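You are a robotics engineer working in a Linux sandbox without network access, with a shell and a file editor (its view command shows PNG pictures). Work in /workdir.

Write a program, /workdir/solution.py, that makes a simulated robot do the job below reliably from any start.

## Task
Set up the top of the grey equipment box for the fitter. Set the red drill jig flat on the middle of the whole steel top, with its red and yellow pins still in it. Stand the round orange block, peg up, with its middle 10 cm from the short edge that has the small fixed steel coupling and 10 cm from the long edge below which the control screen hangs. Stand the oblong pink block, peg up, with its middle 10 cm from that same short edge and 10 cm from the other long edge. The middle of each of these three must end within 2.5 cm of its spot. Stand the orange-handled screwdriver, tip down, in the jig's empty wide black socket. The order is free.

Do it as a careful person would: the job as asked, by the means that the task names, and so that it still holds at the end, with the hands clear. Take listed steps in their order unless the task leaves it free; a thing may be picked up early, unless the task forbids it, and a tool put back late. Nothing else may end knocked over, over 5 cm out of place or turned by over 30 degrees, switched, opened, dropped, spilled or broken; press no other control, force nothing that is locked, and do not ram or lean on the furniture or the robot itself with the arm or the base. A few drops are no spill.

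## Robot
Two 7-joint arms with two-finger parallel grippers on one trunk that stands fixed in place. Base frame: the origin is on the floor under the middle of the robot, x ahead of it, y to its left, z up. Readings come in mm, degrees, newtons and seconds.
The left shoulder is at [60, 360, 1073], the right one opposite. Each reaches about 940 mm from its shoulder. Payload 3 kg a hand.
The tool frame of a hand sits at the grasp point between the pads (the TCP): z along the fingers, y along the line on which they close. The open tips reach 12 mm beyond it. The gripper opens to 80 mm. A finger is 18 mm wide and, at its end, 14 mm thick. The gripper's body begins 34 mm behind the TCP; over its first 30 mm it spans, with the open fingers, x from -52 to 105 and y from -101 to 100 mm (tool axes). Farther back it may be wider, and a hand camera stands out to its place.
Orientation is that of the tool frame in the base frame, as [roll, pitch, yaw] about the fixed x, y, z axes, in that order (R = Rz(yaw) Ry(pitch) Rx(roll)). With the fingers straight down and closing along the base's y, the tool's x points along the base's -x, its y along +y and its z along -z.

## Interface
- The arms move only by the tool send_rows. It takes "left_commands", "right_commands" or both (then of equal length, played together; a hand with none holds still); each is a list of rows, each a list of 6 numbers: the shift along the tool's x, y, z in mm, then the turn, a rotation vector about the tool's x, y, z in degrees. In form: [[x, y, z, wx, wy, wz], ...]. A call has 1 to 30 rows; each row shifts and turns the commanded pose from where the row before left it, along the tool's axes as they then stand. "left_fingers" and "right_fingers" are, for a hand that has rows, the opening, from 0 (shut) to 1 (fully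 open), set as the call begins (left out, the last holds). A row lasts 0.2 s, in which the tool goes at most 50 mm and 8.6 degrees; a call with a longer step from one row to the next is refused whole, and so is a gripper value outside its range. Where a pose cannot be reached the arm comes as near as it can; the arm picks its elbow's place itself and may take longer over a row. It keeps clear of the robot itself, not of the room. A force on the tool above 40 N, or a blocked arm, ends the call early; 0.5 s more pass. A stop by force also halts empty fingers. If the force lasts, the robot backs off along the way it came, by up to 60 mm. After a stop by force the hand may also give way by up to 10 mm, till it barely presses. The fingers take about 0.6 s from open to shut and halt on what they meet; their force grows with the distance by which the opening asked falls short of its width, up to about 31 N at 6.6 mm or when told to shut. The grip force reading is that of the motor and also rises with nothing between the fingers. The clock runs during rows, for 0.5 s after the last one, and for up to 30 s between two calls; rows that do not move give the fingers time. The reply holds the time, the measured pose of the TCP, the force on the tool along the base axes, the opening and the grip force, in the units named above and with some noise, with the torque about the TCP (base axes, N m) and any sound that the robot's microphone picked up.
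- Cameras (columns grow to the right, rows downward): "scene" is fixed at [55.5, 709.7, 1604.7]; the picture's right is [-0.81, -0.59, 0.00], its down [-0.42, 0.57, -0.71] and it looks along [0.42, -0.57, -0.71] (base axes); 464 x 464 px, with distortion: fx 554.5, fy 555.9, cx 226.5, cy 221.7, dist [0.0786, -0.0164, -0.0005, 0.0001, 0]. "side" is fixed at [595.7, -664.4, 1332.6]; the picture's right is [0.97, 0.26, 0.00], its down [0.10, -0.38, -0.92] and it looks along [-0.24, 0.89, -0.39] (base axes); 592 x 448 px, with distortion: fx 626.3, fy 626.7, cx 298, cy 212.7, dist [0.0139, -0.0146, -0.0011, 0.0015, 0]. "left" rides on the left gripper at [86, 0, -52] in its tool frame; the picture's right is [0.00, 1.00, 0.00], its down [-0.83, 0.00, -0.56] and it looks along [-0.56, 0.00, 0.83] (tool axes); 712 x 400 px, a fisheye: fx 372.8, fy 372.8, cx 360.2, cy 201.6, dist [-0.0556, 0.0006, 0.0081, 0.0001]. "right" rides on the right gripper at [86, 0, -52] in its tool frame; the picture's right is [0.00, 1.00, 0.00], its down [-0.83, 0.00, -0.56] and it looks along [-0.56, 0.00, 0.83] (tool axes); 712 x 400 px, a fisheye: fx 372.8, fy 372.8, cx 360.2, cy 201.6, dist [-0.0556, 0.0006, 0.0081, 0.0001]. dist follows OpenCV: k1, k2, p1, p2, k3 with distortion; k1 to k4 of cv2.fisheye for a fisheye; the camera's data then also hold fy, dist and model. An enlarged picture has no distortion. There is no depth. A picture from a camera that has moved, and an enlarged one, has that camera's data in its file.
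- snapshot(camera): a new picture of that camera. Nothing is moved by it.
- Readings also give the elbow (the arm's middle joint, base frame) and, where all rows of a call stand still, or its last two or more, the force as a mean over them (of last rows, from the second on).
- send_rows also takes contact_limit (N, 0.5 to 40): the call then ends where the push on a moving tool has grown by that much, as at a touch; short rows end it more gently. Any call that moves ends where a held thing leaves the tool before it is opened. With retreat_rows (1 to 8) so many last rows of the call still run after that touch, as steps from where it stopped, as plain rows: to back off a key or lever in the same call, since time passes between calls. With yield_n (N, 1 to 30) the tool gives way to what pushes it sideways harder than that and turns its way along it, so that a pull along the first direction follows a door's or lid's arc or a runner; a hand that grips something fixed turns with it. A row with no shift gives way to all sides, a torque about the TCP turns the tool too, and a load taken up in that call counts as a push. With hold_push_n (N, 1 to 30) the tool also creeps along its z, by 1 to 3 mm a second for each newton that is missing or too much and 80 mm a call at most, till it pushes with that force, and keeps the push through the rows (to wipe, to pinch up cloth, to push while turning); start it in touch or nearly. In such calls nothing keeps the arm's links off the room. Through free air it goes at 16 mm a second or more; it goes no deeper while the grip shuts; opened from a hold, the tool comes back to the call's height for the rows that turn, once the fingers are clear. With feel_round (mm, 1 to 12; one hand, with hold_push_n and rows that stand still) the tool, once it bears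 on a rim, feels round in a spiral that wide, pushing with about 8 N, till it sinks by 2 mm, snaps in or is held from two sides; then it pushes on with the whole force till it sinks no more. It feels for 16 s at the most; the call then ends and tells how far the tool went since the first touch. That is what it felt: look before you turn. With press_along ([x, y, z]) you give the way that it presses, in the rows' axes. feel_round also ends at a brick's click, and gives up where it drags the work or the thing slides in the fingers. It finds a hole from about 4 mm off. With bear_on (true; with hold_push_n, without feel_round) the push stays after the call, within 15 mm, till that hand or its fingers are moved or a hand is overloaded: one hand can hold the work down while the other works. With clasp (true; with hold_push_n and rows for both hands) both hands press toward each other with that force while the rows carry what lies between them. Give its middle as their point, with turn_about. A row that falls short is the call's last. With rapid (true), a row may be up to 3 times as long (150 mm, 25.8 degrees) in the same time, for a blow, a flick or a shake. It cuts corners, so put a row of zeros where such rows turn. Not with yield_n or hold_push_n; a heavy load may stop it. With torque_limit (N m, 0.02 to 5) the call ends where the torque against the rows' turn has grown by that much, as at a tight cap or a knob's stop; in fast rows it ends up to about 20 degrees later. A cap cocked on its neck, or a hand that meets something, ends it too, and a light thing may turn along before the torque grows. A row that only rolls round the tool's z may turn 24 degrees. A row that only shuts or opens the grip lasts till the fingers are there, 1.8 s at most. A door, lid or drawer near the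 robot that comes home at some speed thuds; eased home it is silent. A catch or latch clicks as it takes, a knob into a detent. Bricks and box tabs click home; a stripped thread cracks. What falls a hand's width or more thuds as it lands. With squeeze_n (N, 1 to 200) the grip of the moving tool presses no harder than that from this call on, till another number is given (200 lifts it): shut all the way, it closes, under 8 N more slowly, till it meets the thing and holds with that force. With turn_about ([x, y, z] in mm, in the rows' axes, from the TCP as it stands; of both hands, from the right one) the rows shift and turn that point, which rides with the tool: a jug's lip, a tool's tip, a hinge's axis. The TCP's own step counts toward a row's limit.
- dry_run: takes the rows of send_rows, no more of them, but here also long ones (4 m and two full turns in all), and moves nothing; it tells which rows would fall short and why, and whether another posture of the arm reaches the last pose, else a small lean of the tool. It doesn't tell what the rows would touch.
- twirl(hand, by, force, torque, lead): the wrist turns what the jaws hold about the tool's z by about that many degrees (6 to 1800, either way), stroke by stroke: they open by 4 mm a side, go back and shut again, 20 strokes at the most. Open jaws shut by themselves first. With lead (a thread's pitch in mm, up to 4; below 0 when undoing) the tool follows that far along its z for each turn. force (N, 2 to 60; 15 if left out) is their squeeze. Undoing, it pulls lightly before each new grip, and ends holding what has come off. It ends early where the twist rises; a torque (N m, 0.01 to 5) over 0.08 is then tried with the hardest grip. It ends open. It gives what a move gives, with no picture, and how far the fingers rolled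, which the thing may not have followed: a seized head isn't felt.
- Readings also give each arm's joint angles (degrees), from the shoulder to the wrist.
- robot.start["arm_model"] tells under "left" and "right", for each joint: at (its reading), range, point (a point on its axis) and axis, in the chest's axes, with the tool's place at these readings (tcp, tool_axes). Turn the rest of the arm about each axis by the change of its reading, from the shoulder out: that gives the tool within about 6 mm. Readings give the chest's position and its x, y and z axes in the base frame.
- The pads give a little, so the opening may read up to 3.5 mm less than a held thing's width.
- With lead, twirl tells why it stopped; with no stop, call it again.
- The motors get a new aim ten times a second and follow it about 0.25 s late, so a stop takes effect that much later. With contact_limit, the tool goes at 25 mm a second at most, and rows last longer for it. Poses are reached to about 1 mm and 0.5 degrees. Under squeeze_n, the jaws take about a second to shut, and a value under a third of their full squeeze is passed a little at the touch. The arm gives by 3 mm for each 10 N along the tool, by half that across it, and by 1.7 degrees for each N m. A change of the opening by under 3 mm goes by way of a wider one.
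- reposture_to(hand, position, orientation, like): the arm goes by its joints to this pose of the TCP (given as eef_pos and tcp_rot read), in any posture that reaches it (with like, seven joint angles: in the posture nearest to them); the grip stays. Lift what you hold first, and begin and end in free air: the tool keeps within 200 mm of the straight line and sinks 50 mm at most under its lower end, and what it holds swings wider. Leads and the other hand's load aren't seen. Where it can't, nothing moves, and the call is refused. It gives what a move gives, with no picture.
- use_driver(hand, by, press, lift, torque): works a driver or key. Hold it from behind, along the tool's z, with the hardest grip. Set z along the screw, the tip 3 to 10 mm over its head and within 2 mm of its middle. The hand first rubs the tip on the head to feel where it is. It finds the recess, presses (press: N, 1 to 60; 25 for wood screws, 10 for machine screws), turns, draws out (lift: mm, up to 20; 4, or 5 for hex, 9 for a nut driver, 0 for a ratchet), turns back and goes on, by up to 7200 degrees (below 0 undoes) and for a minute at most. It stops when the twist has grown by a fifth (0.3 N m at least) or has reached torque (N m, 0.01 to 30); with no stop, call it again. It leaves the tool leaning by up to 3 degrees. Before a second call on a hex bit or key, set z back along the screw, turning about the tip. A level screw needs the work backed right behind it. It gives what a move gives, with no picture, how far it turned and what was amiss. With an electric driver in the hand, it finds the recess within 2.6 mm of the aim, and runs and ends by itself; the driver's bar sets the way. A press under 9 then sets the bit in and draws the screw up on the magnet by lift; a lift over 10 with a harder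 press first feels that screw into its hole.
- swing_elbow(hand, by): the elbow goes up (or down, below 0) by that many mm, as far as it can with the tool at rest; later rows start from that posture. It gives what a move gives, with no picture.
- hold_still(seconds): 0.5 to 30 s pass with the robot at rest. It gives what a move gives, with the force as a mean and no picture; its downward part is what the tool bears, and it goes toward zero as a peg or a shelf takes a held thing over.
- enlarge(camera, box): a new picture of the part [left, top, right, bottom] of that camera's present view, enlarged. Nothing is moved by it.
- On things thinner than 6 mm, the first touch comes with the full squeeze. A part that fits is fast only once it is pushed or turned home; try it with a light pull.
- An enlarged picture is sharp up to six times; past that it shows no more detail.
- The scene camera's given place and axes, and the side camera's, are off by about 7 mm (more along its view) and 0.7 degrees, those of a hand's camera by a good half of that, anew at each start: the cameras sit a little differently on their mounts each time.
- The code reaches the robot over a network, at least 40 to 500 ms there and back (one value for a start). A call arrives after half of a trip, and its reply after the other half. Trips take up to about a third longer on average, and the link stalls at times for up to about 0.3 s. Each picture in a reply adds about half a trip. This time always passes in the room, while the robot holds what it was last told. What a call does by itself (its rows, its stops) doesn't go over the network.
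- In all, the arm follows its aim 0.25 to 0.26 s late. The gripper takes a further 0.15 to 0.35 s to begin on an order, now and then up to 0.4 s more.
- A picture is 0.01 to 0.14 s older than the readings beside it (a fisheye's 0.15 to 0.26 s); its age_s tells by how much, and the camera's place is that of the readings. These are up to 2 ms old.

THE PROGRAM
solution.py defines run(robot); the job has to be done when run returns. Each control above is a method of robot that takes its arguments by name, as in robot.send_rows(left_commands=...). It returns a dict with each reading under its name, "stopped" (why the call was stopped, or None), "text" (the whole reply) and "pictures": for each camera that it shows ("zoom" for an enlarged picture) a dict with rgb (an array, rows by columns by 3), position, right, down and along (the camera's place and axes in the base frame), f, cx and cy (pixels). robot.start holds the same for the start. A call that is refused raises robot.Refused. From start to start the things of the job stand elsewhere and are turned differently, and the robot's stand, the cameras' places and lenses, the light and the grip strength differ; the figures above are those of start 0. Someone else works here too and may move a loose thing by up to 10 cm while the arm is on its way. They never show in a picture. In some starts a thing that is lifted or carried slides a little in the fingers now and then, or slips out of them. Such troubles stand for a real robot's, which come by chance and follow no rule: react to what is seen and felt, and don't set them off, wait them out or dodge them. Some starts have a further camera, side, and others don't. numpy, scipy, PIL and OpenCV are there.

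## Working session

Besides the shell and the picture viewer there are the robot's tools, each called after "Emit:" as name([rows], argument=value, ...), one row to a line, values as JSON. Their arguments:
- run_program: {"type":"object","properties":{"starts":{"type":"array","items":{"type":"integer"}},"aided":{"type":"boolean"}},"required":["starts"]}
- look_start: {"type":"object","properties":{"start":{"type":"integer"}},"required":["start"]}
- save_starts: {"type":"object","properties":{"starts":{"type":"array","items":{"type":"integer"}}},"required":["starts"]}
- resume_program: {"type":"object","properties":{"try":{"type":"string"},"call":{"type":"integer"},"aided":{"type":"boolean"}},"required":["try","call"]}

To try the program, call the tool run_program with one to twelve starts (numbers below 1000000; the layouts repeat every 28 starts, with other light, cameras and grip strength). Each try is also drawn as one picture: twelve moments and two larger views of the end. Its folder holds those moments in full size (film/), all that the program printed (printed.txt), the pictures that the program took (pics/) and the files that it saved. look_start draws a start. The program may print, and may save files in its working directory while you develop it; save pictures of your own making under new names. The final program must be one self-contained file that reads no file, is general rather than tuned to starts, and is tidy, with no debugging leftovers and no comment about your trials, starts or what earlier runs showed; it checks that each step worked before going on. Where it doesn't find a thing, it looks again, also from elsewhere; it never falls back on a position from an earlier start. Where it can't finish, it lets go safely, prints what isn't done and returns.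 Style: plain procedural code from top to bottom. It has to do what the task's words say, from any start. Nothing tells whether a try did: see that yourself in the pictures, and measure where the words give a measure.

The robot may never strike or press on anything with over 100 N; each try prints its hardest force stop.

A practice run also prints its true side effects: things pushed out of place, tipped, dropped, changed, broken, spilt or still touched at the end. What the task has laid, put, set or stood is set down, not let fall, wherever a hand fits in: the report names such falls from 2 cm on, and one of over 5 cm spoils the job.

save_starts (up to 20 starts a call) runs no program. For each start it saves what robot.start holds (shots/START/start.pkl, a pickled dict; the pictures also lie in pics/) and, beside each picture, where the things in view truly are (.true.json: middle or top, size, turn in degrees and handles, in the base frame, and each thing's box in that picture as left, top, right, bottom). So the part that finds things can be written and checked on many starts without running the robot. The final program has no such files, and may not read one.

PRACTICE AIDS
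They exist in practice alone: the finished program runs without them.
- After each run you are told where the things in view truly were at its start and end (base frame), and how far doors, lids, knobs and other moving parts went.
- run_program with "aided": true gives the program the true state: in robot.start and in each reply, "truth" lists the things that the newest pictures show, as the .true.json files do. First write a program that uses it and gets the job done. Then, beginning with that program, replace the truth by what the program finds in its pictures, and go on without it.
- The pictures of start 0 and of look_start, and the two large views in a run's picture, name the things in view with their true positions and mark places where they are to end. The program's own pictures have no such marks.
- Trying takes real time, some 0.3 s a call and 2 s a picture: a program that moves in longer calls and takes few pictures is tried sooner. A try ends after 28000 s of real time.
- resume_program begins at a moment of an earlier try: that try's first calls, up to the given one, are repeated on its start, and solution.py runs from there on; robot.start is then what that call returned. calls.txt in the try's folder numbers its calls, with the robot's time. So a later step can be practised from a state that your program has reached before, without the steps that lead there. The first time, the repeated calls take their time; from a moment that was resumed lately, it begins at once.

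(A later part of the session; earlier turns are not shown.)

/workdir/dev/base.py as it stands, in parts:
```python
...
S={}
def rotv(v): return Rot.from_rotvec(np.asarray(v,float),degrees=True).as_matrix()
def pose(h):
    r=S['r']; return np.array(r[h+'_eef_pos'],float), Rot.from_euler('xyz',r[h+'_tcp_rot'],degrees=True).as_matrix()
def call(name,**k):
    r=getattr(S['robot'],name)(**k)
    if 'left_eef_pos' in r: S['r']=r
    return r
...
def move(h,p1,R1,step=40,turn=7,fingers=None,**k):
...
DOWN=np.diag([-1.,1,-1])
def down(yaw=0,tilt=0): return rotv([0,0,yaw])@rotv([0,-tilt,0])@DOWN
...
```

View /workdir/v/a.png

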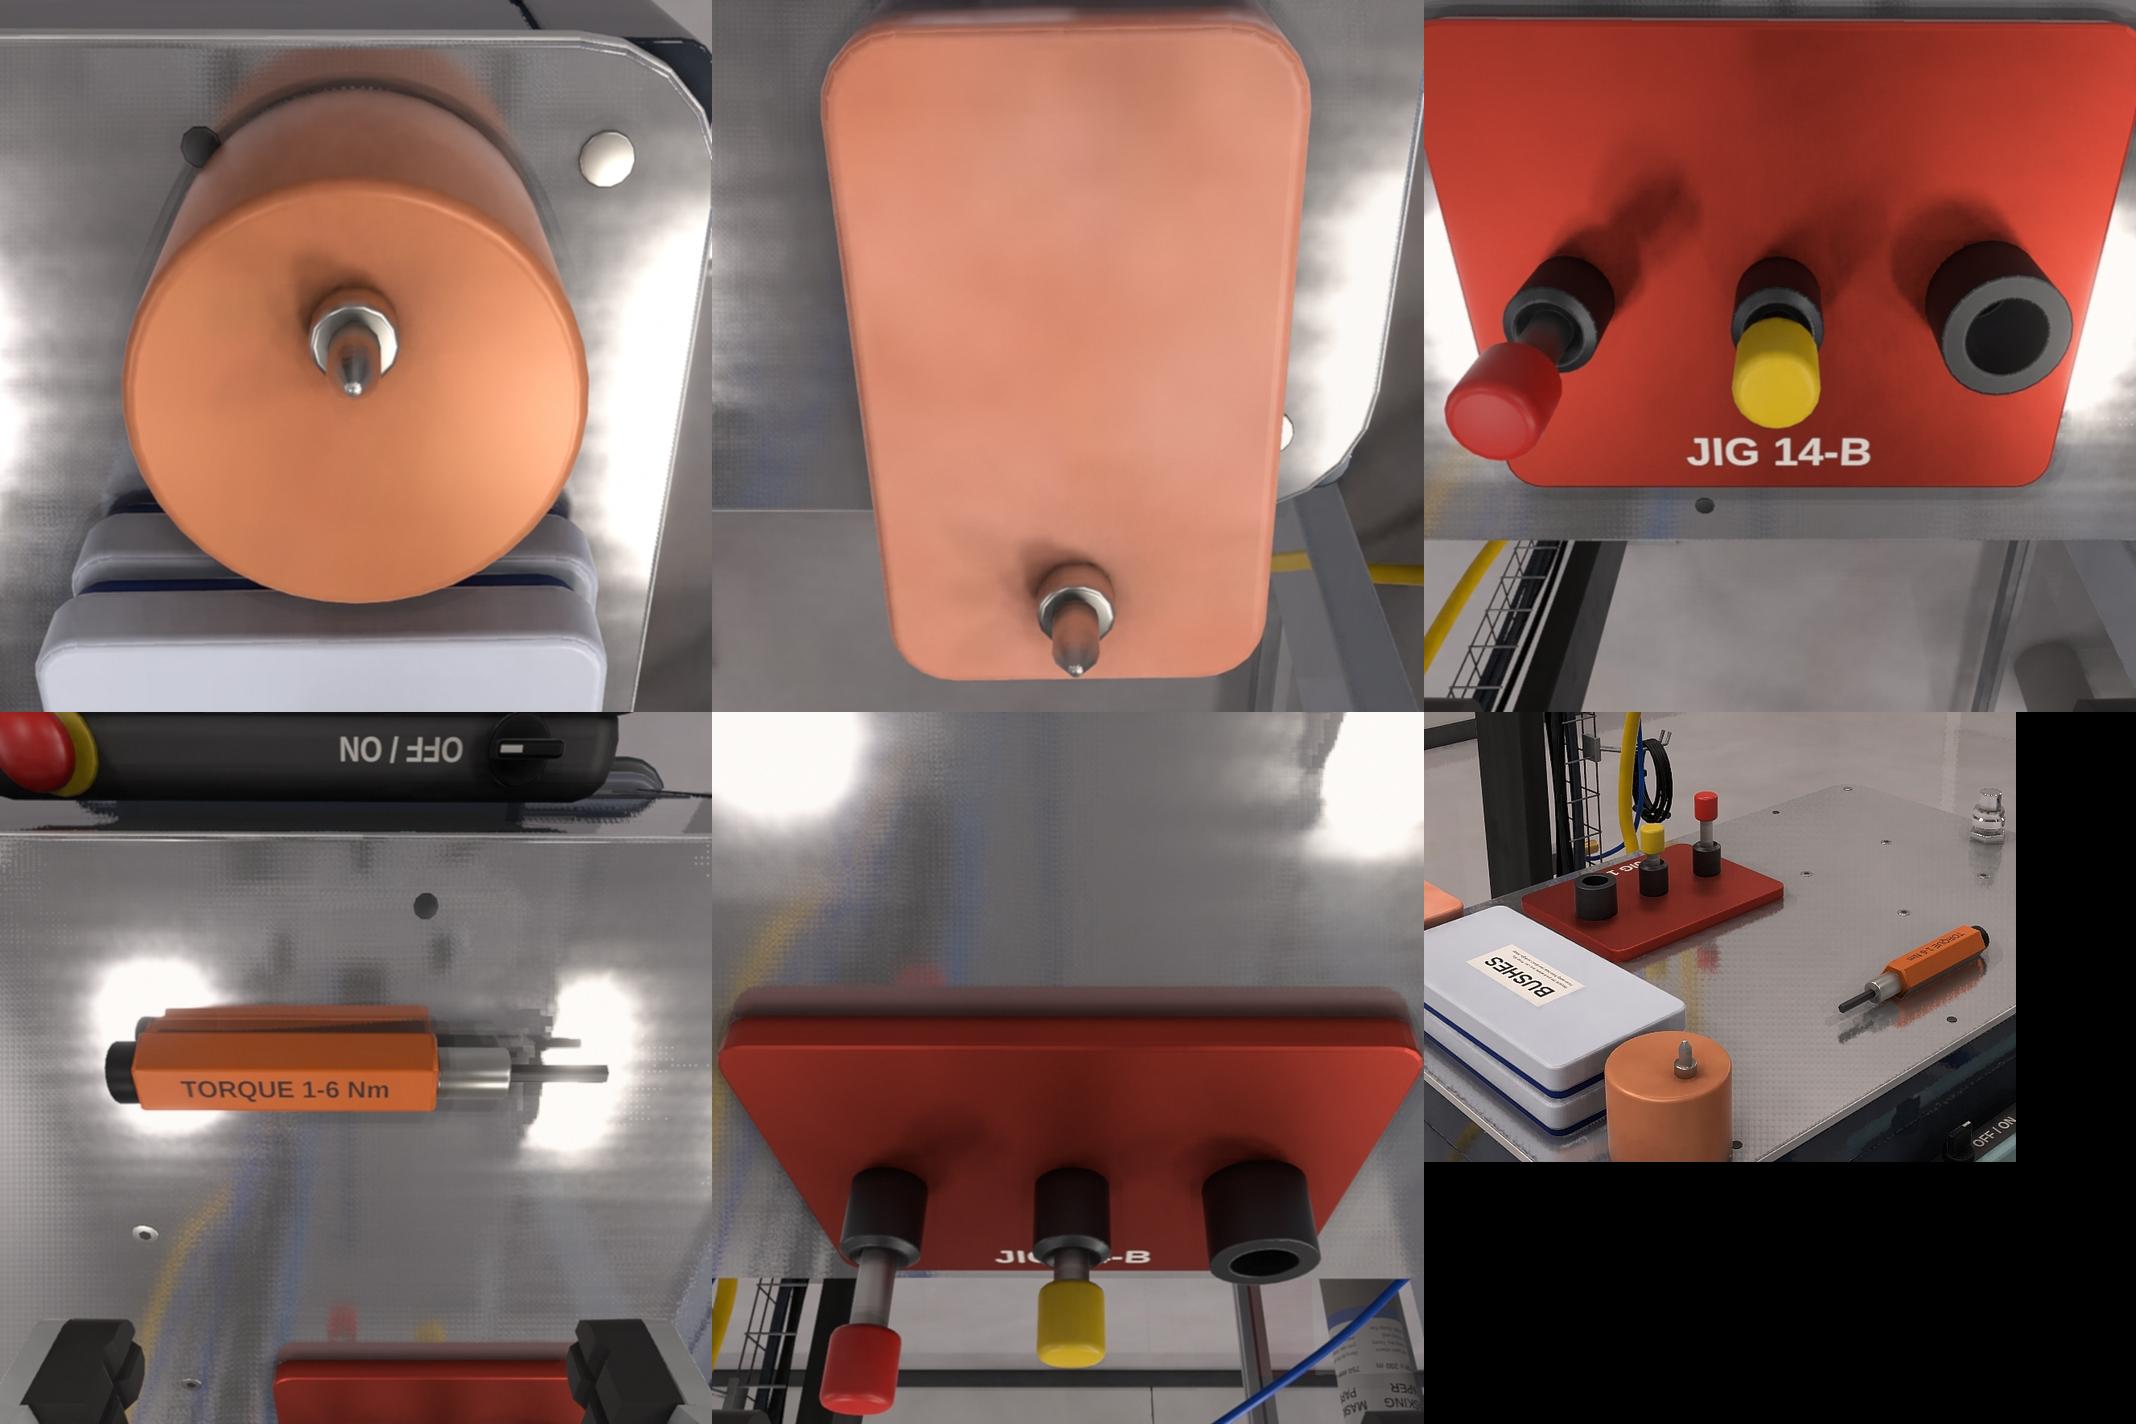

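View /workdir/v/b.png

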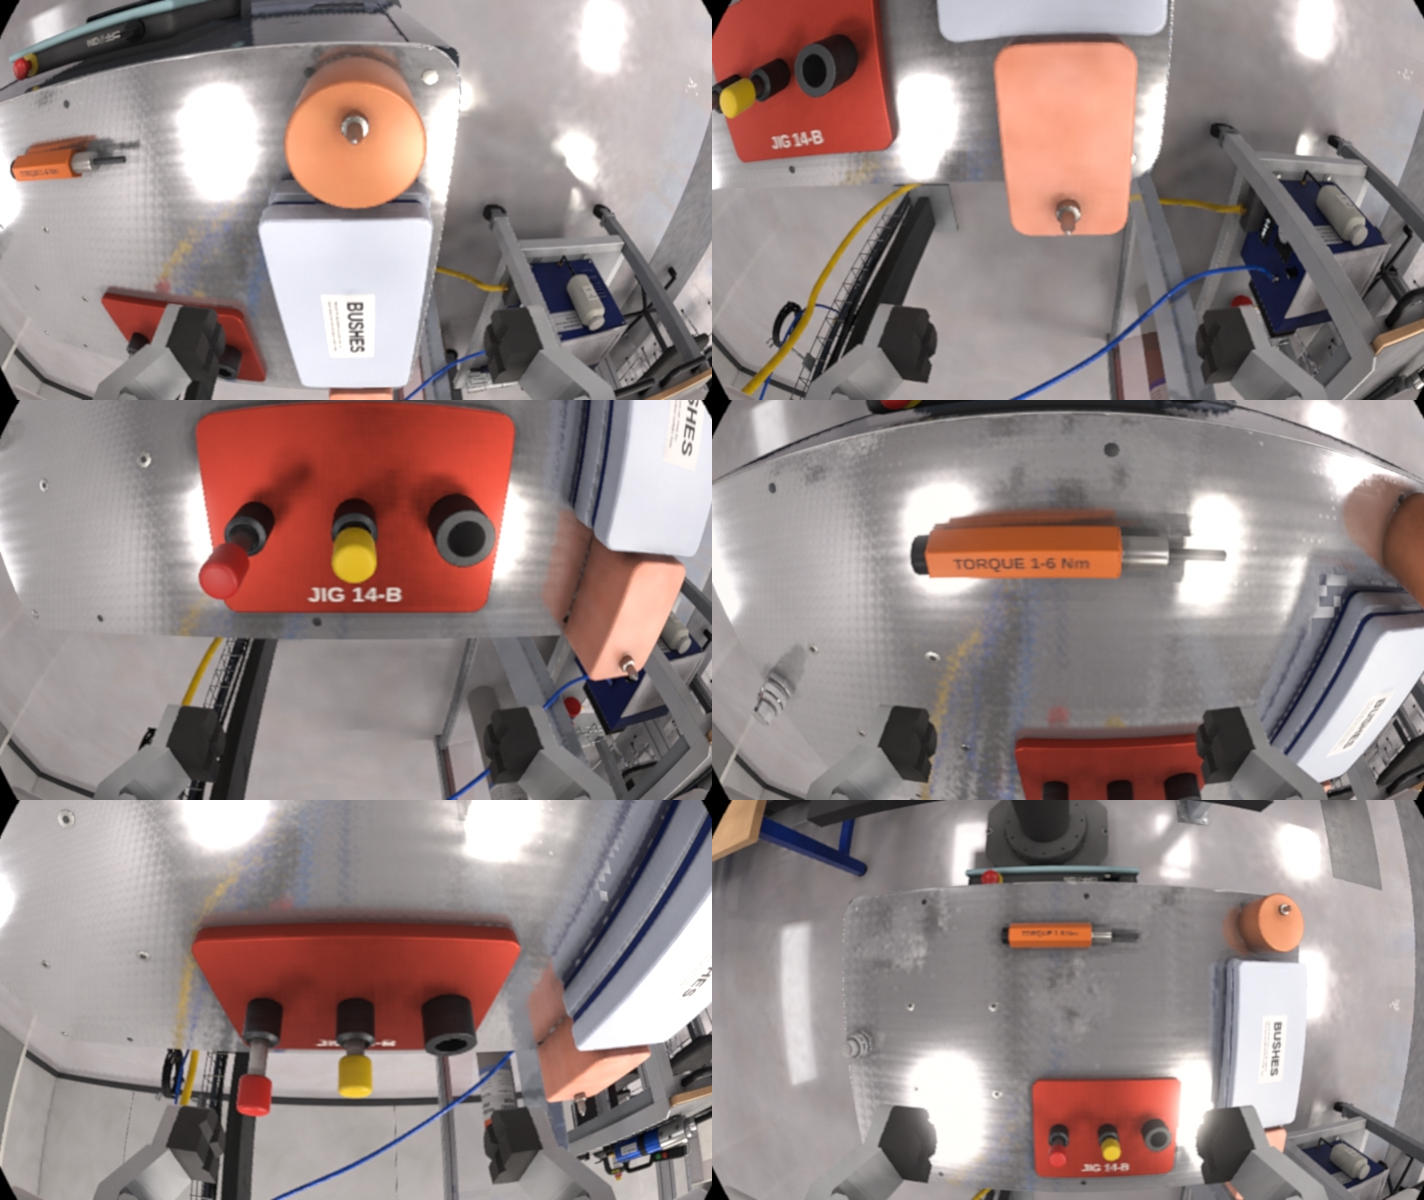

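```bash
cd /workdir; cat > dev/ex2.py <<'E'
def proj(pic,P):
    d=np.asarray(P,float)-pic['position'];x,y,z=d@pic['right'],d@pic['down'],d@pic['along']
    return np.array([pic['cx']+pic['f']*x/z,pic['cy']+pic['f']*y/z])
def run(robot):
    S['robot']=robot;S['r']=robot.start
    pics=[]
    side=robot.start['pictures']['side'];print(side['position'],side['along'])
    def zoom(h,P,half):
        c=proj(side,P);k=half*side['f']/np.linalg.norm(P-side['position'])
        r=call('enlarge',camera='side',box=[int(c[0]-k),int(c[1]-k),int(c[0]+k),int(c[1]+k)]); pics.append((r['pictures']['zoom'],pose(h)))
    def go(h,p,R,**k):
        move(h,p,R,**k); return move(h,p,R,step=10)
    move('right',[450,-400,1200],down())
    P=np.array([600.,200,1080])
    a=P-side['position'];a/=np.linalg.norm(a)
    yaw=np.degrees(np.arctan2(a[1],a[0]));el=np.degrees(np.arcsin(a[2]));print(yaw,el)
    # tool y along the view
    Rv=rotv([0,0,yaw+90])@rotv([el*-1,0,0])@DOWN
    go('left',P,Rv);zoom('left',P-60*Rv[:,2],130)
    Rv2=Rv@rotv([0,0,-90])
    go('left',P,Rv2);zoom('left',P-60*Rv[:,2],130)
    def weigh(name):
        r=call('hold_still',seconds=1.0);print(name,r['left_ft_force'],r['left_torque'],r['left_width'],r['left_gripper_force'])
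        for t in r['truth']:
            if name in t['name']:print('   ',t)
    def cycle(name,p,R,op=1.0):
        p=np.array(p,float)
        move('left',p+[0,0,120],R,fingers=op);go('left',p+[0,0,45],R);weigh('none')
        move('left',p,R,step=8,contact_limit=6);weigh('none')
        r=call('send_rows',left_commands=[[0]*6],left_fingers=0.0);weigh(name)
        move('left',p+[0,0,25],R,step=8);weigh(name);zoom('left',p+[0,0,30],130)
        move('left',p+[0,0,-2],R,step=5,contact_limit=8);weigh(name)
        r=call('send_rows',left_commands=[[0]*6],left_fingers=op)
        move('left',p+[0,0,140],R)
    move('left',[600,200,1100],down())
    cycle('round',[444,360,918],down())
    cycle('oblong',[783,365,918],down())
    cycle('jig',[728,140,911],down(-90),0.6)
    cycle('driver',[468,50,881],down(-90),0.7)
    pickle.dump(pics,open('ex2.pkl','wb'))
E
cat dev/base.py dev/ex2.py > solution.py
```

```text
(no output)
```

Emit:
run_program(starts=[5], aided=true)

```text
start 5: the program ran to its end; ended at 104 s after 68 calls; force stops 0; side effects: none; picture: runs/005_start5/film.png
truly, at the start (base frame, mm): drill jig middle [728.0, 140.0, 887.0], turned 0.0 degrees; equipment box top top [618.0, 40.0, 866.0], turned 0.0 degrees; round locating nest middle [444.0, 360.0, 907.0], turned 0.0 degrees; oblong locating nest middle [783.0, 365.0, 907.0], turned 1.0 degrees; torque driver middle [468.0, 90.0, 879.0], turned 0.0 degrees; jig's bush socket top [728.0, 205.0, 867.0], turned 0.0 degrees; coupling dust cap middle [614.0, -215.0, 909.0], turned 0.0 degrees; red locating pin middle [728.0, 75.0, 919.0], turned 0.0 degrees; sealed kit pack middle [609.0, 355.0, 906.0], turned 1.0 degrees; yellow locating pin middle [728.0, 140.0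, 911.0], turned 0.0 degrees; sealed kit pack middle [607.0, 355.0, 879.0], turned 0.0 degrees; pendant stop button middle [375.0, -30.0, 803.0], slid to 0.0 (shut 0.0, open 5.0)
truly, at the end (base frame, mm): drill jig middle [728.0, 139.0, 887.0], turned 0.0 degrees; equipment box top top [618.0, 40.0, 866.0], turned 0.0 degrees; round locating nest middle [443.0, 360.0, 907.0], turned -1.0 degrees; oblong locating nest middle [784.0, 365.0, 907.0], turned 1.0 degrees; torque driver middle [469.0, 35.0, 879.0], turned 0.0 degrees; jig's bush socket top [728.0, 204.0, 867.0], turned 0.0 degrees; pendant stop button middle [375.0, -30.0, 803.0], slid to 0.0 (shut 0.0, open 5.0); pendant power switch middle [375.0, 150.0, 795.0], turned to 90.0 degrees (shut 0.0, open 90.0); red locating pin middle [728.0, 74.0, 919.0], turned 0.0 degrees; yellow locating pin middle [728.0, 139.0, 911.0], turned 0.0 degrees; coupling dust cap middle [614.0, -215.0, 909.0], turned 0.0 degrees; sealed kit pack middle [609.0, 355.0, 906.0], turned 1.0 degrees; cordless control pendant middle [372.0, 60.0, 675.0], turned -90.0 degrees; sealed kit pack middle [607.0, 355.0, 879.0], turned 0.0 degrees
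truly, parts that move: pendant stop button slides from 0 (shut) to 5 (open) mm: 0 at the start, 0 to 0 on the way, 0 at the end; pendant power switch turns from 0 (shut) to 90 (open) degrees: 90 at the start, 90 to 90 on the way, 90 at the end; equipment box door turns from 0 (shut) to 110 (open) degrees: 0 at the start, 0 to 0 on the way, 0 at the end; equipment box isolator turns from 0 (shut) to 90 (open) degrees: 90 at the start, 90 to 90 on the way, 90 at the end
] 0.1 None [51.3, 46.0, -42.9, 87.2, 34.3, 60.4, -90.2] [0.0, -0.4, -4.9] [-0.01, -0.11, -0.03] 26.8 77.1 []
jig [1.7, 0.6, -2.4] [-0.05, -0.17, 0.04] 26.8 26.1
    {'name': 'drill jig', 'centre': [728.0, 139.0, 887.0], 'size': [148.0, 198.0, 42.0], 'yaw': 0.0, 'tilt': 0, 'foot_top_z': [866.0, 908.0]}
    {'name': "jig's bush socket", 'top': [728.0, 204.0, 867.0], 'size': [23.0, 23.0], 'yaw': 0.0}
move left [ 728.  140. 1051.] err [ 1.1  0.7 -3.4] 0.36 None [51.9, 37.8, -46.9, 79.8, 28.0, 74.1, -86.5] [-0.2, -0.5, 0.0] [-0.02, -0.03, -0.03] 47.7 82.0 []
move left [ 468.   50. 1001.] err [-2.1 -0.8  1. ] 0.33 None [90.4, -2.2, -52.8, 131.0, -2.1, 50.4, -50.7] [-0.2, 0.8, -0.3] [-0.01, 0.01, 0.01] 55.7 84.2 []
move left [468.  50. 926.] err [0.8 0.1 0.1] 0.24 None [90.4, 11.0, -53.0, 133.7, 13.4, 40.6, -62.5] [0.3, 0.5, 0.9] [-0.03, 0.02, 0.0] 55.7 85.1 []
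move left [468.  50. 926.] err [ 0.1 -0.3  0.1] 0.22 None [90.5, 10.8, -53.0, 133.9, 13.2, 40.3, -62.3] [-0.1, 0.7, -0.5] [-0.03, -0.02, 0.01] 55.7 85.9 []
none [-0.3, -0.8, 0.0] [-0.04, -0.01, -0.02] 55.7 0.1
move left [468.  50. 881.] err [-1.6 -0.2 -0.1] 0.17 None [85.3, 17.5, -46.5, 134.6, 22.3, 35.1, -68.2] [0.1, -0.1, -0.6] [-0.03, 0.01, -0.02] 55.7 89.8 []
none [0.5, 0.7, -0.1] [0.0, 0.03, 0.02] 55.7 0.1
driver [0.4, 0.4, -0.4] [0.02, -0.02, 0.0] 29.8 25.8
    {'name': 'torque driver', 'centre': [466.0, 35.0, 879.0], 'size': [30.0, 170.0, 26.0], 'yaw': -2.0, 'tilt': 0, 'foot_top_z': [866.0, 892.0]}
move left [468.  50. 906.] err [ 1.5 -0.1  1.3] 0.32 None [86.9, 13.7, -49.2, 133.8, 17.2, 38.5, -65.1] [0.0, 0.1, -2.1] [0.06, -0.03, 0.07] 29.5 96.2 []
driver [-0.3, 0.1, -2.6] [0.06, 0.04, 0.02] 29.5 27.1
    {'name': 'torque driver', 'centre': [469.0, 35.0, 904.0], 'size': [30.0, 170.0, 26.0], 'yaw': -1.0, 'tilt': 5, 'foot_top_z': [884.0, 924.0]}
move left [468.  50. 879.] err [0.5 0.4 2.3] 0.51 stopped in row 6 (left hand): the force on the tool changed by as much as was asked; the commanded pose now lies on the row's line, as far along as the tool got [85.7, 17.8, -47.2, 134.4, 23.6, 35.2, -69.6] [-0.7, 0.4, -2.3] [0.04, -0.03, -0.03] 29.2 99.9 []
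driver [0.5, -0.9, -0.8] [0.03, -0.02, 0.01] 29.2 25.7
    {'name': 'torque driver', 'centre': [469.0, 35.0, 879.0], 'size': [30.0, 170.0, 26.0], 'yaw': 0.0, 'tilt': 0, 'foot_top_z': [866.0, 892.0]}
move left [ 468.   50. 1021.] err [-0.1  0.5  1.2] 0.24 None [91.6, -4.8, -53.7, 129.5, -5.1, 53.3, -48.9] [-0.2, -0.5, -0.4] [0.0, 0.03, -0.01] 56.3 104.2 []
```

```bash
cd /workdir; cut -c1-260 runs/005_start5/printed.txt | grep -v "^none" | head -52 | sed 's/the force on the tool changed.*got//' | cut -c1-200; python3 -c "
import pickle
from PIL import Image
P=pickle.load(open('runs/005_start5/ex2.pkl','rb'))
Z=[p[0]['rgb'] for p in P]
print([z.shape for z in Z])
W=Image.new('RGB',(592*3,592*2))
for i,z in enumerate(Z): W.paste(Image.fromarray(z),((i%3)*592,(i//3)*592))
W.save('v/a.png')
"
```

```text
[  -9.1  729.4 1304.3] [ 0.6902 -0.6277 -0.3601]
move right [ 450 -400 1200] err [-0.2 -0.5  1.1] 0.0 None [8.8, -31.0, -11.5, 129.3, -5.9, 81.3, -0.2] [0.2, -1.0, -0.3] [0.02, 0.01, 0.0] 80.2 3.2 []
-40.995576657965564 -15.532692754033805
move left [ 600.  200. 1080.] err [-0.4 -0.2  0.6] 0.32 None [5.6, 11.3, 14.2, 100.6, -8.6, 83.0, 71.2] [0.0, 0.1, 1.0] [-0.01, -0.06, -0.01] 79.7 5.4 []
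move left [ 600.  200. 1080.] err [ 0.4  0.4 -0.1] 0.34 None [5.4, 11.7, 14.2, 100.3, -8.3, 83.3, 70.7] [-0.1, 0.0, 1.1] [0.04, -0.01, 0.01] 79.7 6.1 []
move left [ 600.  200. 1080.] err [-0.2  1.8 -0.3] 0.46 None [82.7, 66.5, -100.3, 97.1, 51.8, 103.9, 118.5] [0.4, -0.2, -0.2] [-0.02, 0.01, 0.03] 79.7 10.6 []
move left [ 600.  200. 1080.] err [-0.2 -1.8  0.2] 0.36 None [82.1, 67.3, -100.5, 96.0, 52.2, 105.4, 118.5] [-0.6, -0.4, 1.2] [0.0, 0.02, 0.03] 79.7 12.1 []
move left [ 600  200 1100] err [-0.1 -0.7 -0.7] 0.25 None [96.3, 37.6, -95.3, 110.2, 38.7, 77.1, -10.5] [0.1, -0.7, -0.5] [0.06, -0.02, 0.02] 79.7 16.7 []
move left [ 444.  360. 1038.] err [-0.7  0.5  0.5] 0.5 None [119.4, 48.1, -124.7, 148.2, 41.1, 69.6, -33.3] [0.3, 0.4, 0.4] [0.03, 0.01, -0.03] 79.7 18.5 []
move left [444. 360. 963.] err [-1.  -0.2 -1. ] 0.51 None [115.8, 41.9, -113.5, 153.1, 46.3, 57.3, -34.1] [-0.3, -0.3, 1.4] [0.07, 0.0, 0.02] 79.7 19.4 []
move left [444. 360. 963.] err [ 0.8  1.1 -0.1] 0.44 None [115.6, 41.8, -113.5, 152.8, 46.2, 57.3, -34.2] [-0.6, -0.4, -0.2] [-0.01, 0.01, -0.02] 79.7 20.2 []
move left [444. 360. 918.] err [ 0.5 -0.1  1.3] 0.17 None [110.9, 36.6, -105.0, 154.6, 50.0, 48.9, -35.6] [0.0, 0.2, 0.2] [0.01, 0.0, 0.0] 79.7 24.1 []
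round [0.1, -0.5, 0.0] [-0.04, 0.02, -0.03] 75.7 26.4
    {'name': 'round locating nest', 'centre': [443.0, 360.0, 908.0], 'size': [77.0, 77.0, 83.0], 'yaw': 0.0, 'tilt': 0, 'foot_top_z': [866.0, 949.0]}
move left [444. 360. 943.] err [ 0.3 -0.7  0.3] 0.22 None [114.3, 39.9, -110.2, 154.0, 48.5, 53.5, -35.0] [-0.5, -1.2, -2.5] [-0.01, 0.0, 0.01] 75.7 29.9 []
round [0.2, 0.8, -2.9] [-0.01, 0.0, -0.03] 75.7 26.5
    {'name': 'round locating nest', 'centre': [443.0, 359.0, 931.0], 'size': [77.0, 77.0, 83.0], 'yaw': 0.0, 'tilt': 0, 'foot_top_z': [890.0, 973.0]}
move left [444. 360. 916.] err [0.3 0.1 3.6] 0.24 stopped in row 6 (left hand):  [111.1, 36.9, -105.1, 154.7, 50.4, 48.9, -35.8] [
round [0.3, -0.4, -2.0] [-0.04, 0.0, -0.01] 75.7 25.4
    {'name': 'round locating nest', 'centre': [443.0, 360.0, 908.0], 'size': [77.0, 77.0, 83.0], 'yaw': 0.0, 'tilt': 0, 'foot_top_z': [866.0, 949.0]}
move left [ 444.  360. 1058.] err [-1.2 -0.4 -1.1] 0.14 None [118.9, 49.7, -126.1, 146.3, 40.0, 73.1, -33.0] [-0.2, 1.3, 0.4] [0.03, 0.0, -0.02] 80.2 37.6 []
move left [ 783.  365. 1038.] err [ 1.3  3.6 -0.7] 0.37 None [36.5, 50.1, -60.3, 71.5, 42.1, 81.2, -19.8] [-0.4, 0.9, 0.7] [0.01, -0.02, -0.01] 80.2 39.9 []
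move left [783. 365. 963.] err [ 1.7 -1.5  0.3] 0.52 None [37.8, 53.6, -57.9, 77.4, 45.9, 73.3, -21.9] [-0.4, -0.4, -0.4] [0.01, -0.02, -0.02] 80.2 40.9 []
move left [783. 365. 963.] err [-0.5 -0.1  0.1] 0.14 None [38.2, 53.4, -58.2, 78.0, 45.4, 73.3, -21.9] [-0.3, 0.6, -0.7] [-0.01, 0.04, 0.03] 80.2 41.6 []
move left [783. 365. 918.] err [-0.3 -0.5 -0.3] 0.37 None [37.7, 55.8, -55.5, 80.1, 46.9, 68.3, -22.7] [0.0, 0.8, 0.2] [-0.01, -0.01, 0.0] 80.2 45.5 []
oblong [0.0, 0.0, 0.4] [0.14, -0.15, -0.01] 70.4 25.5
    {'name': 'oblong locating nest', 'centre': [783.0, 364.0, 907.0], 'size': [115.0, 70.0, 83.0], 'yaw': 1.0, 'tilt': 0, 'foot_top_z': [866.0, 949.0]}
move left [783. 365. 943.] err [-0.8  0.   0. ] 0.3 None [37.5, 53.8, -56.1, 79.0, 45.2, 70.9, -21.9] [-0.2, 0.4, -2.4] [0.04, 0.04, 0.01] 70.4 51.1 []
oblong [0.0, 0.0, -2.2] [0.01, -0.02, 0.03] 70.4 26.2
    {'name': 'oblong locating nest', 'centre': [783.0, 365.0, 932.0], 'size': [115.0, 70.0, 83.0], 'yaw': 1.0, 'tilt': 1, 'foot_top_z': [890.0, 975.0]}
move left [783. 365. 916.] err [0.2 0.  2. ] 0.22 None [37.6, 56.3, -56.0, 79.4, 47.5, 69.3, -22.8] [0.4, 0.8, -1.2] [0.09, -0.07, 0.02] 70.4 54.5 []
oblong [-1.6, -0.2, -0.2] [0.08, -0.09, 0.0] 70.4 25.5
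    {'name': 'oblong locating nest', 'centre': [784.0, 365.0, 908.0], 'size': [115.0, 70.0, 83.0], 'yaw': 1.0, 'tilt': 0, 'foot_top_z': [866.0, 949.0]}
move left [ 783.  365. 1058.] err [-0.3 -1.   0.8] 0.25 None [37.0, 48.9, -61.1, 70.2, 41.4, 83.1, -19.2] [0.3, -0.3, -0.1] [-0.03, -0.01, -0.02] 79.8 58.6 []
move left [ 728.  140. 1031.] err [1.2 0.  0. ] 0.22 None [52.3, 38.9, -47.1, 80.9, 29.0, 72.7, -87.2] [0.4, -0.3, 0.0] [-0.02, 0.01, 0.0] 47.9 61.8 []
move left [728. 140. 956.] err [-1.2  0.  -0.2] 0.3 None [52.6, 42.9, -45.3, 86.3, 32.7, 64.5, -89.4] [0.9, 0.0, -0.6] [0.0, -0.03, -0.01] 47.9 62.7 []
move left [728. 140. 956.] err [0.1 0.  0. ] 0.51 None [52.7, 43.0, -45.4, 86.2, 32.6, 64.3, -88.9] [-0.3, -0.9, 0.4] [0.05, 0.02, 0.01] 47.9 63.5 []
move left [728. 140. 911.] err [1.1 0.1 0.4] 0.41 None [51.1, 46.1, -42.7, 87.0, 33.7, 60.5, -89.9] [0.0, 0.2, -0.4] [-0.03, -0.03, -0.01] 47.9 67.4 []
jig [-0.3, -0.6, -0.1] [0.02, 0.24, 0.01] 26.8 26.1
    {'name': 'drill jig', 'centre': [729.0, 140.0, 887.0], 'size': [148.0, 198.0, 42.0], 'yaw': 0.0, 'tilt': 0, 'foot_top_z': [866.0, 908.0]}
    {'name': "jig's bush socket", 'top': [729.0, 205.0, 867.0], 'size': [23.0, 23.0], 'yaw': 0.0}
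move left [728. 140. 936.] err [0.1 0.3 0.8] 0.14 None [52.2, 44.4, -44.6, 86.6, 33.4, 62.9, -89.7] [-0.1, 0.9, -11.1] [0.02, 0.0, 0.02] 26.8 73.7 []
jig [0.1, 0.8, -12.0] [0.0, -0.02, -0.01] 26.8 26.3
    {'name': 'drill jig', 'centre': [728.0, 140.0, 912.0], 'size': [148.0, 198.0, 42.0], 'yaw': 0.0, 'tilt': 1, 'foot_top_z': [890.0, 934.0]}
    {'name': "jig's bush socket", 'top': [728.0, 205.0, 893.0], 'size': [23.0, 23.0], 'yaw': 0.0}
move left [728. 140. 909.] err [ 0.3 -0.8  2.9] 0.1 None [51.3, 46.0, -42.9, 87.2, 34.3, 60.4, -90.2] [0.0, -0.4, -4.9] [-0.01, -0.11, -0.03] 26.8 77.1 []
jig [1.7, 0.6, -2.4] [-0.05, -0.17, 0.04] 26.8 26.1
    {'name': 'drill jig', 'centre': [728.0, 139.0, 887.0], 'size': [148.0, 198.0, 42.0], 'yaw': 0.0, 'tilt': 0, 'foot_top_z': [866.0, 908.0]}
    {'name': "jig's bush socket", 'top': [728.0, 204.0, 867.0], 'size': [23.0, 23.0], 'yaw': 0.0}
move left [ 728.  140. 1051.] err [ 1.1  0.7 -3.4] 0.36 None [51.9, 37.8, -46.9, 79.8, 28.0, 74.1, -86.5] [-0.2, -0.5, 0.0] [-0.02, -0.03, -0.03] 47.7 82.0 []
move left [ 468.   50. 1001.] err [-2.1 -0.8  1. ] 0.33 None [90.4, -2.2, -52.8, 131.0, -2.1, 50.4, -50.7] [-0.2, 0.8, -0.3] [-0.01, 0.01, 0.01] 55.7 84.2 []
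move left [468.  50. 926.] err [0.8 0.1 0.1] 0.24 None [90.4, 11.0, -53.0, 133.7, 13.4, 40.6, -62.5] [0.3, 0.5, 0.9] [-0.03, 0.02, 0.0] 55.7 85.1 []
[(450, 592, 3), (450, 592, 3), (450, 592, 3), (450, 592, 3), (450, 592, 3), (450, 592, 3)]
```

View /workdir/v/a.png

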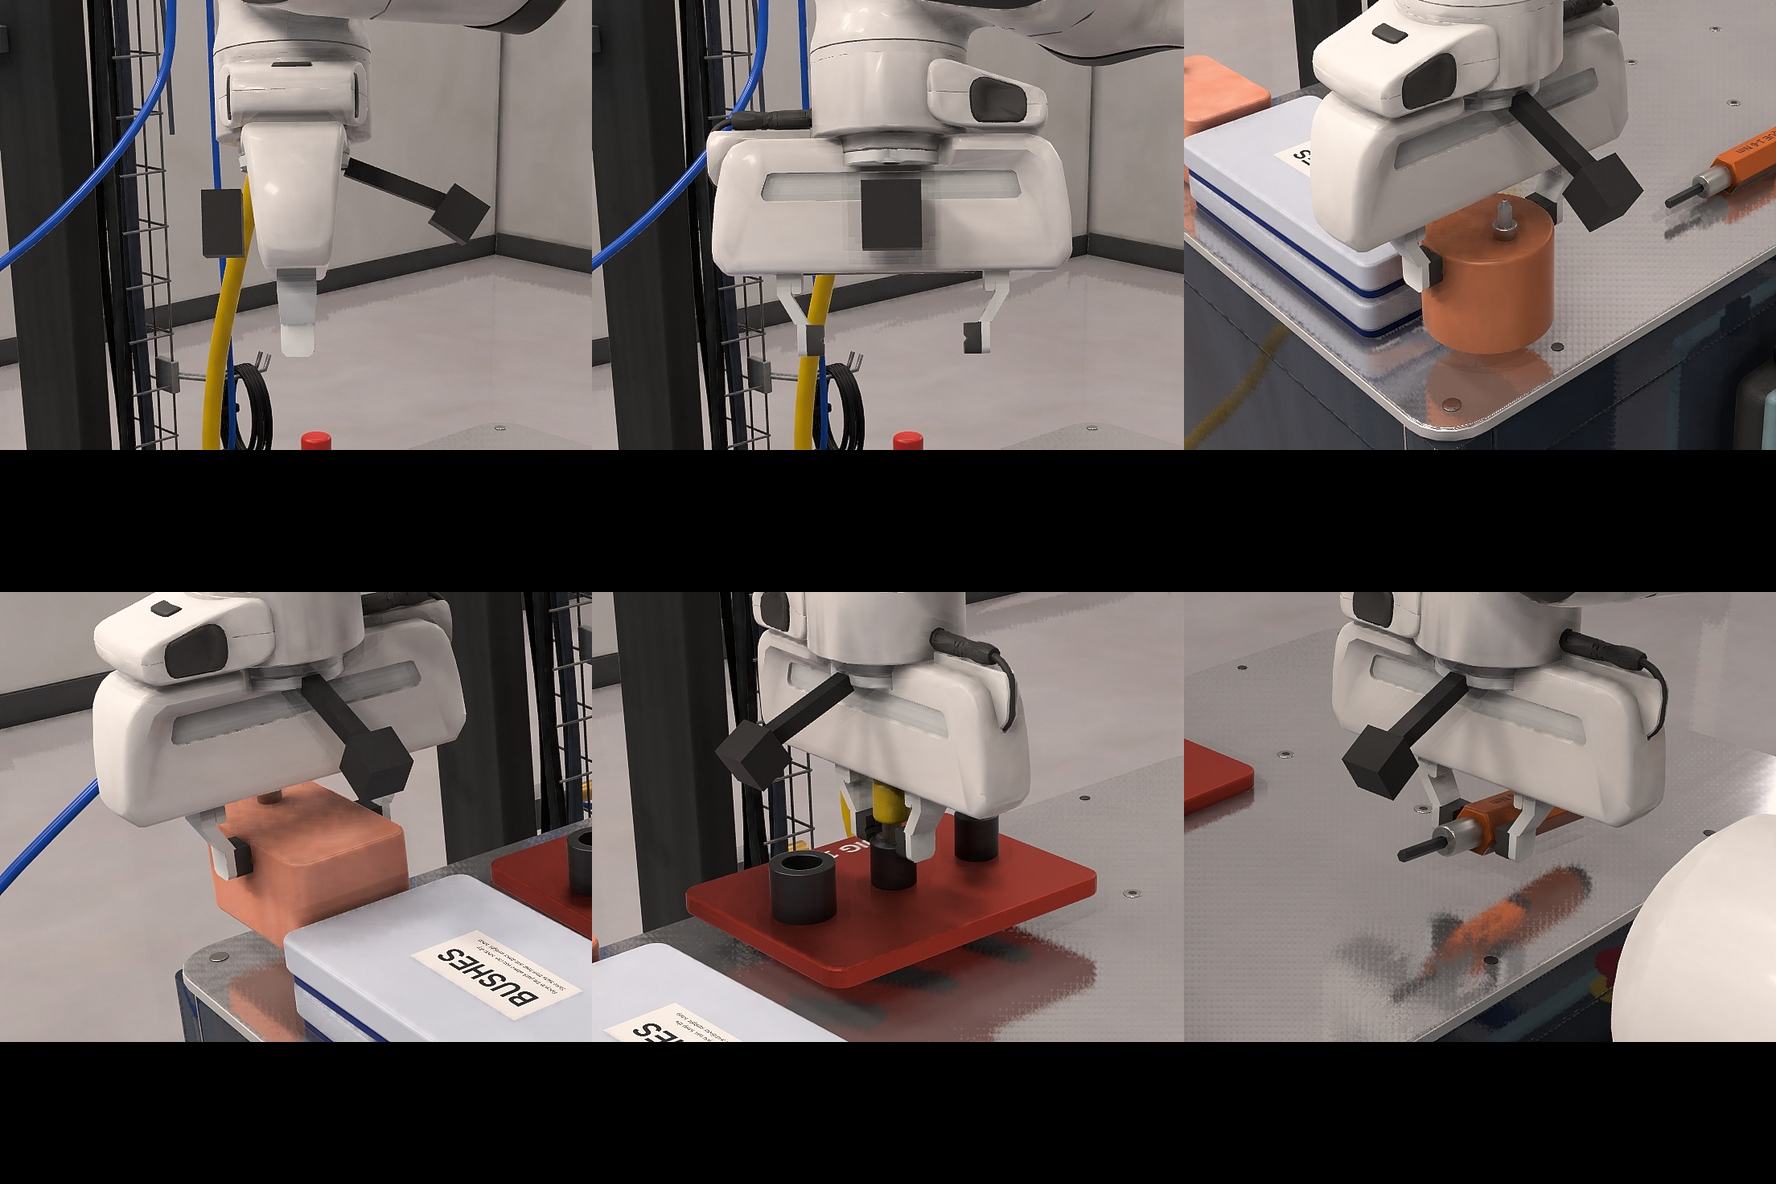

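```bash
cd /workdir; cat > dev/kin.py <<'E'
import numpy as np
from scipy.spatial.transform import Rotation

def turn(vector):
    return Rotation.from_rotvec(np.asarray(vector, float), degrees=True).as_matrix()

def tool_axes(heading, tilt):
    return turn([0, 0, heading]) @ turn([0, -tilt, 0]) @ np.diag([-1.0, 1.0, -1.0])

def read_arm(start, hand):
    model = start["arm_model"][hand]
    chest, axes = np.array(start["chest position"], float), np.array(start["chest axes"], float)
    axis = np.array(model["axis"], float) @ axes
    axis /= np.linalg.norm(axis, axis=1, keepdims=True)
    return {"at": np.array(model["at"], float), "range": np.array(model["range"], float), "axis": axis,
            "cross": np.cross(np.eye(3), axis[:, None, :]),
            "point": chest + np.array(model["point"], float) @ axes,
            "tcp": chest + np.array(model["tcp"], float) @ axes,
            "tool": (np.array(model["tool_axes"], float) @ axes).T}

def forward(arm, joints):
    angle = np.radians(joints - arm["at"])
    rot, shift = np.tile(np.eye(3), (len(joints), 1, 1)), np.zeros((len(joints), 3))
    points, axes = [], []
    for i in range(7):
        points.append(rot @ arm["point"][i] + shift)
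        axes.append(rot @ arm["axis"][i])
        k, a = arm["cross"][i], angle[:, i, None, None]
        rot = rot @ (np.eye(3) + np.sin(a) * k + (1 - np.cos(a)) * (k @ k))
        shift = points[-1] - rot @ arm["point"][i]
    return rot @ arm["tcp"] + shift, rot @ arm["tool"], np.stack(points, 1), np.stack(axes, 1)

REST = np.array([0.0, 0.0, 0.0, 100.0, 0.0, 75.0, -45.0])
def inverse(arm, places, rots, seeds, steps=40):
    low, high = arm["range"][:, 0] + 2, arm["range"][:, 1] - 2
    low[3] = 30
    q = np.array(np.broadcast_to(seeds, (len(places), 7)), float)
    for step in range(steps + 1):
        tcp, tool, points, axes = forward(arm, q)
        error = np.hstack([(places - tcp) / 300, Rotation.from_matrix(rots @ tool.transpose(0, 2, 1)).as_rotvec()])
        if step == steps:
            break
        jac = np.concatenate([np.cross(axes, tcp[:, None] - points) / 300, axes], 2).transpose(0, 2, 1)
        pinv = jac.transpose(0, 2, 1) @ np.linalg.inv(jac @ jac.transpose(0, 2, 1) + 1e-3 * np.eye(6))
        wish = (REST - q) * [0.05, 0.02, 0.2, 0, 0.03, 0, 0] + 0.5 * (np.clip(q, low + 25, high - 25) - q)
        wish = np.radians(wish) * (step < steps - 5)
        change = np.degrees(wish + (pinv @ (error - (jac @ wish[..., None])[..., 0])[..., None])[..., 0])
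        q = np.clip(q + change / np.maximum(1, np.abs(change).max(1, keepdims=True) / 20), low, high)
    room = np.minimum(q - low, high - q).min(1)
    return q, np.where(np.abs(error).max(1) < 0.003, room, -1.0)
E
cat > dev/ex3.py <<'E'
def seeds_for(arm,P,Rs):
    sh=arm['point'][0];az=np.degrees(np.arctan2(P[:,1]-sh[1],P[:,0]-sh[0]))
    sg=np.sign(arm['axis'][0][2])
    head=np.degrees(np.arctan2(-Rs[:,0,1],Rs[:,1,1]))
    q=np.tile(REST,(len(P),1));q[:,0]=sg*az
    j7=-sg*(head-az);q[:,6]=(j7+225)%360-225
    return q
def run(robot):
    import time
    S['robot']=robot;S['r']=robot.start
    arms={h:read_arm(robot.start,h) for h in('left','right')}
    T={t['name']:t for t in robot.start['truth']}
    pics=[]
    def shot(h):
        call('hold_still',seconds=0.5)
        r=call('snapshot',camera=h); pics.append(dict(cam=h,pic=r['pictures'][h],read={k:v for k,v in r.items() if k not in('pictures','text')}));return r
    def goto(h,p,R,q):
        try:
            r=call('reposture_to',hand=h,position=[float(v) for v in p],orientation=[float(v) for v in Rot.from_matrix(R).as_euler('xyz',degrees=True)],like=[float(v) for v in q])
        except robot.Refused as e:
            print('refused',h,p,q,e);return False
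        pp,RR=pose(h);f=forward(arms[h],np.array([r[h+'_joint angles']]))
        print(h,np.round(p),np.round(pp-p,1),np.round(q),np.round(np.array(r[h+'_joint angles'])-q),'fk',np.round(f[0][0]-pp,1),r['clock'],r['stopped']);return True
    def park(h):
        s=1 if h=='left' else -1
        P=np.array([[340.,s*540,1250]]);Rs=tool_axes(s*20,0)[None]
        q,m=inverse(arms[h],P,Rs,seeds_for(arms[h],P,Rs));goto(h,P[0],Rs[0],q[0])
    for c in robot.start['pictures']: pics.append(dict(cam=c,pic=robot.start['pictures'][c],read={k:v for k,v in robot.start.items() if k not in('pictures','text')}))
    park('left');park('right')
    shot('scene')
    if 'side' in robot.start['pictures']:shot('side')
    b=T['equipment box top'];c=np.array(b['top'])+turn([0,0,b['yaw']])@[0,50,0]
    jig=np.array(T['drill jig']['centre'])
    for h in('left','right'):
        arm=arms[h];sh=arm['point'][0];s=1 if h=='left' else -1
        for tgt,dist,dh,tl in[(c+[0,s*120,0],480,None,-25),(jig,280,-80,-15),(jig,260,0,15),(jig,280,80,-15)]:
            az=np.degrees(np.arctan2(*(tgt-sh)[1::-1]))
            want=0 if dh is None else az+dh
            C=[(hd,t,d) for hd in np.arange(-90,91,15) for t in range(-30,31,10) for d in(1,1.25,1.5)]
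            Rs=np.array([tool_axes(want+a,t) for a,t,d in C])
            P=np.array([tgt-R@(np.array([86,0,-52])+d*dist*np.array([-np.sin(.45),0,np.cos(.45)])) for R,(a,t,d) in zip(Rs,C)])
            t0=time.time();q,m=inverse(arm,P,Rs,seeds_for(arm,P,Rs))
            cost=np.array([abs(a)+abs(t-tl)*1.0+(d-1)*80 for a,t,d in C])+1e3*((m<8)|(P[:,2]<1030)|(P[:,0]<280)|(s*P[:,1]<-250))
            i=np.argmin(cost);print('  view',C[i],cost[i],round(time.time()-t0,2))
            if cost[i]<1e3 and goto(h,P[i],Rs[i],q[i]): shot(h)
        park(h)
    pickle.dump(pics,open('views.pkl','wb'))
E
cat dev/base.py dev/kin.py dev/ex3.py > solution.py
python3 - <<'E'
import pickle,numpy as np
for i,uv in [(6,(417,321)),(4,(412,375)),(8,(412,318)),(12,(398,333))]:
    p=pickle.load(open(f'/workdir/shots/{i}/start.pkl','rb'))['pictures']['scene']
    d=p['along']+p['right']*(uv[0]-p['cx'])/p['f']+p['down']*(uv[1]-p['cy'])/p['f']
    print(i,(p['position']-d*p['position'][2]/d[2]).round())
E
```

```text
6 [-170.  664.    0.]
4 [-67. 694.   0.]
8 [-170.  643.    0.]
12 [-143.  613.    0.]
```

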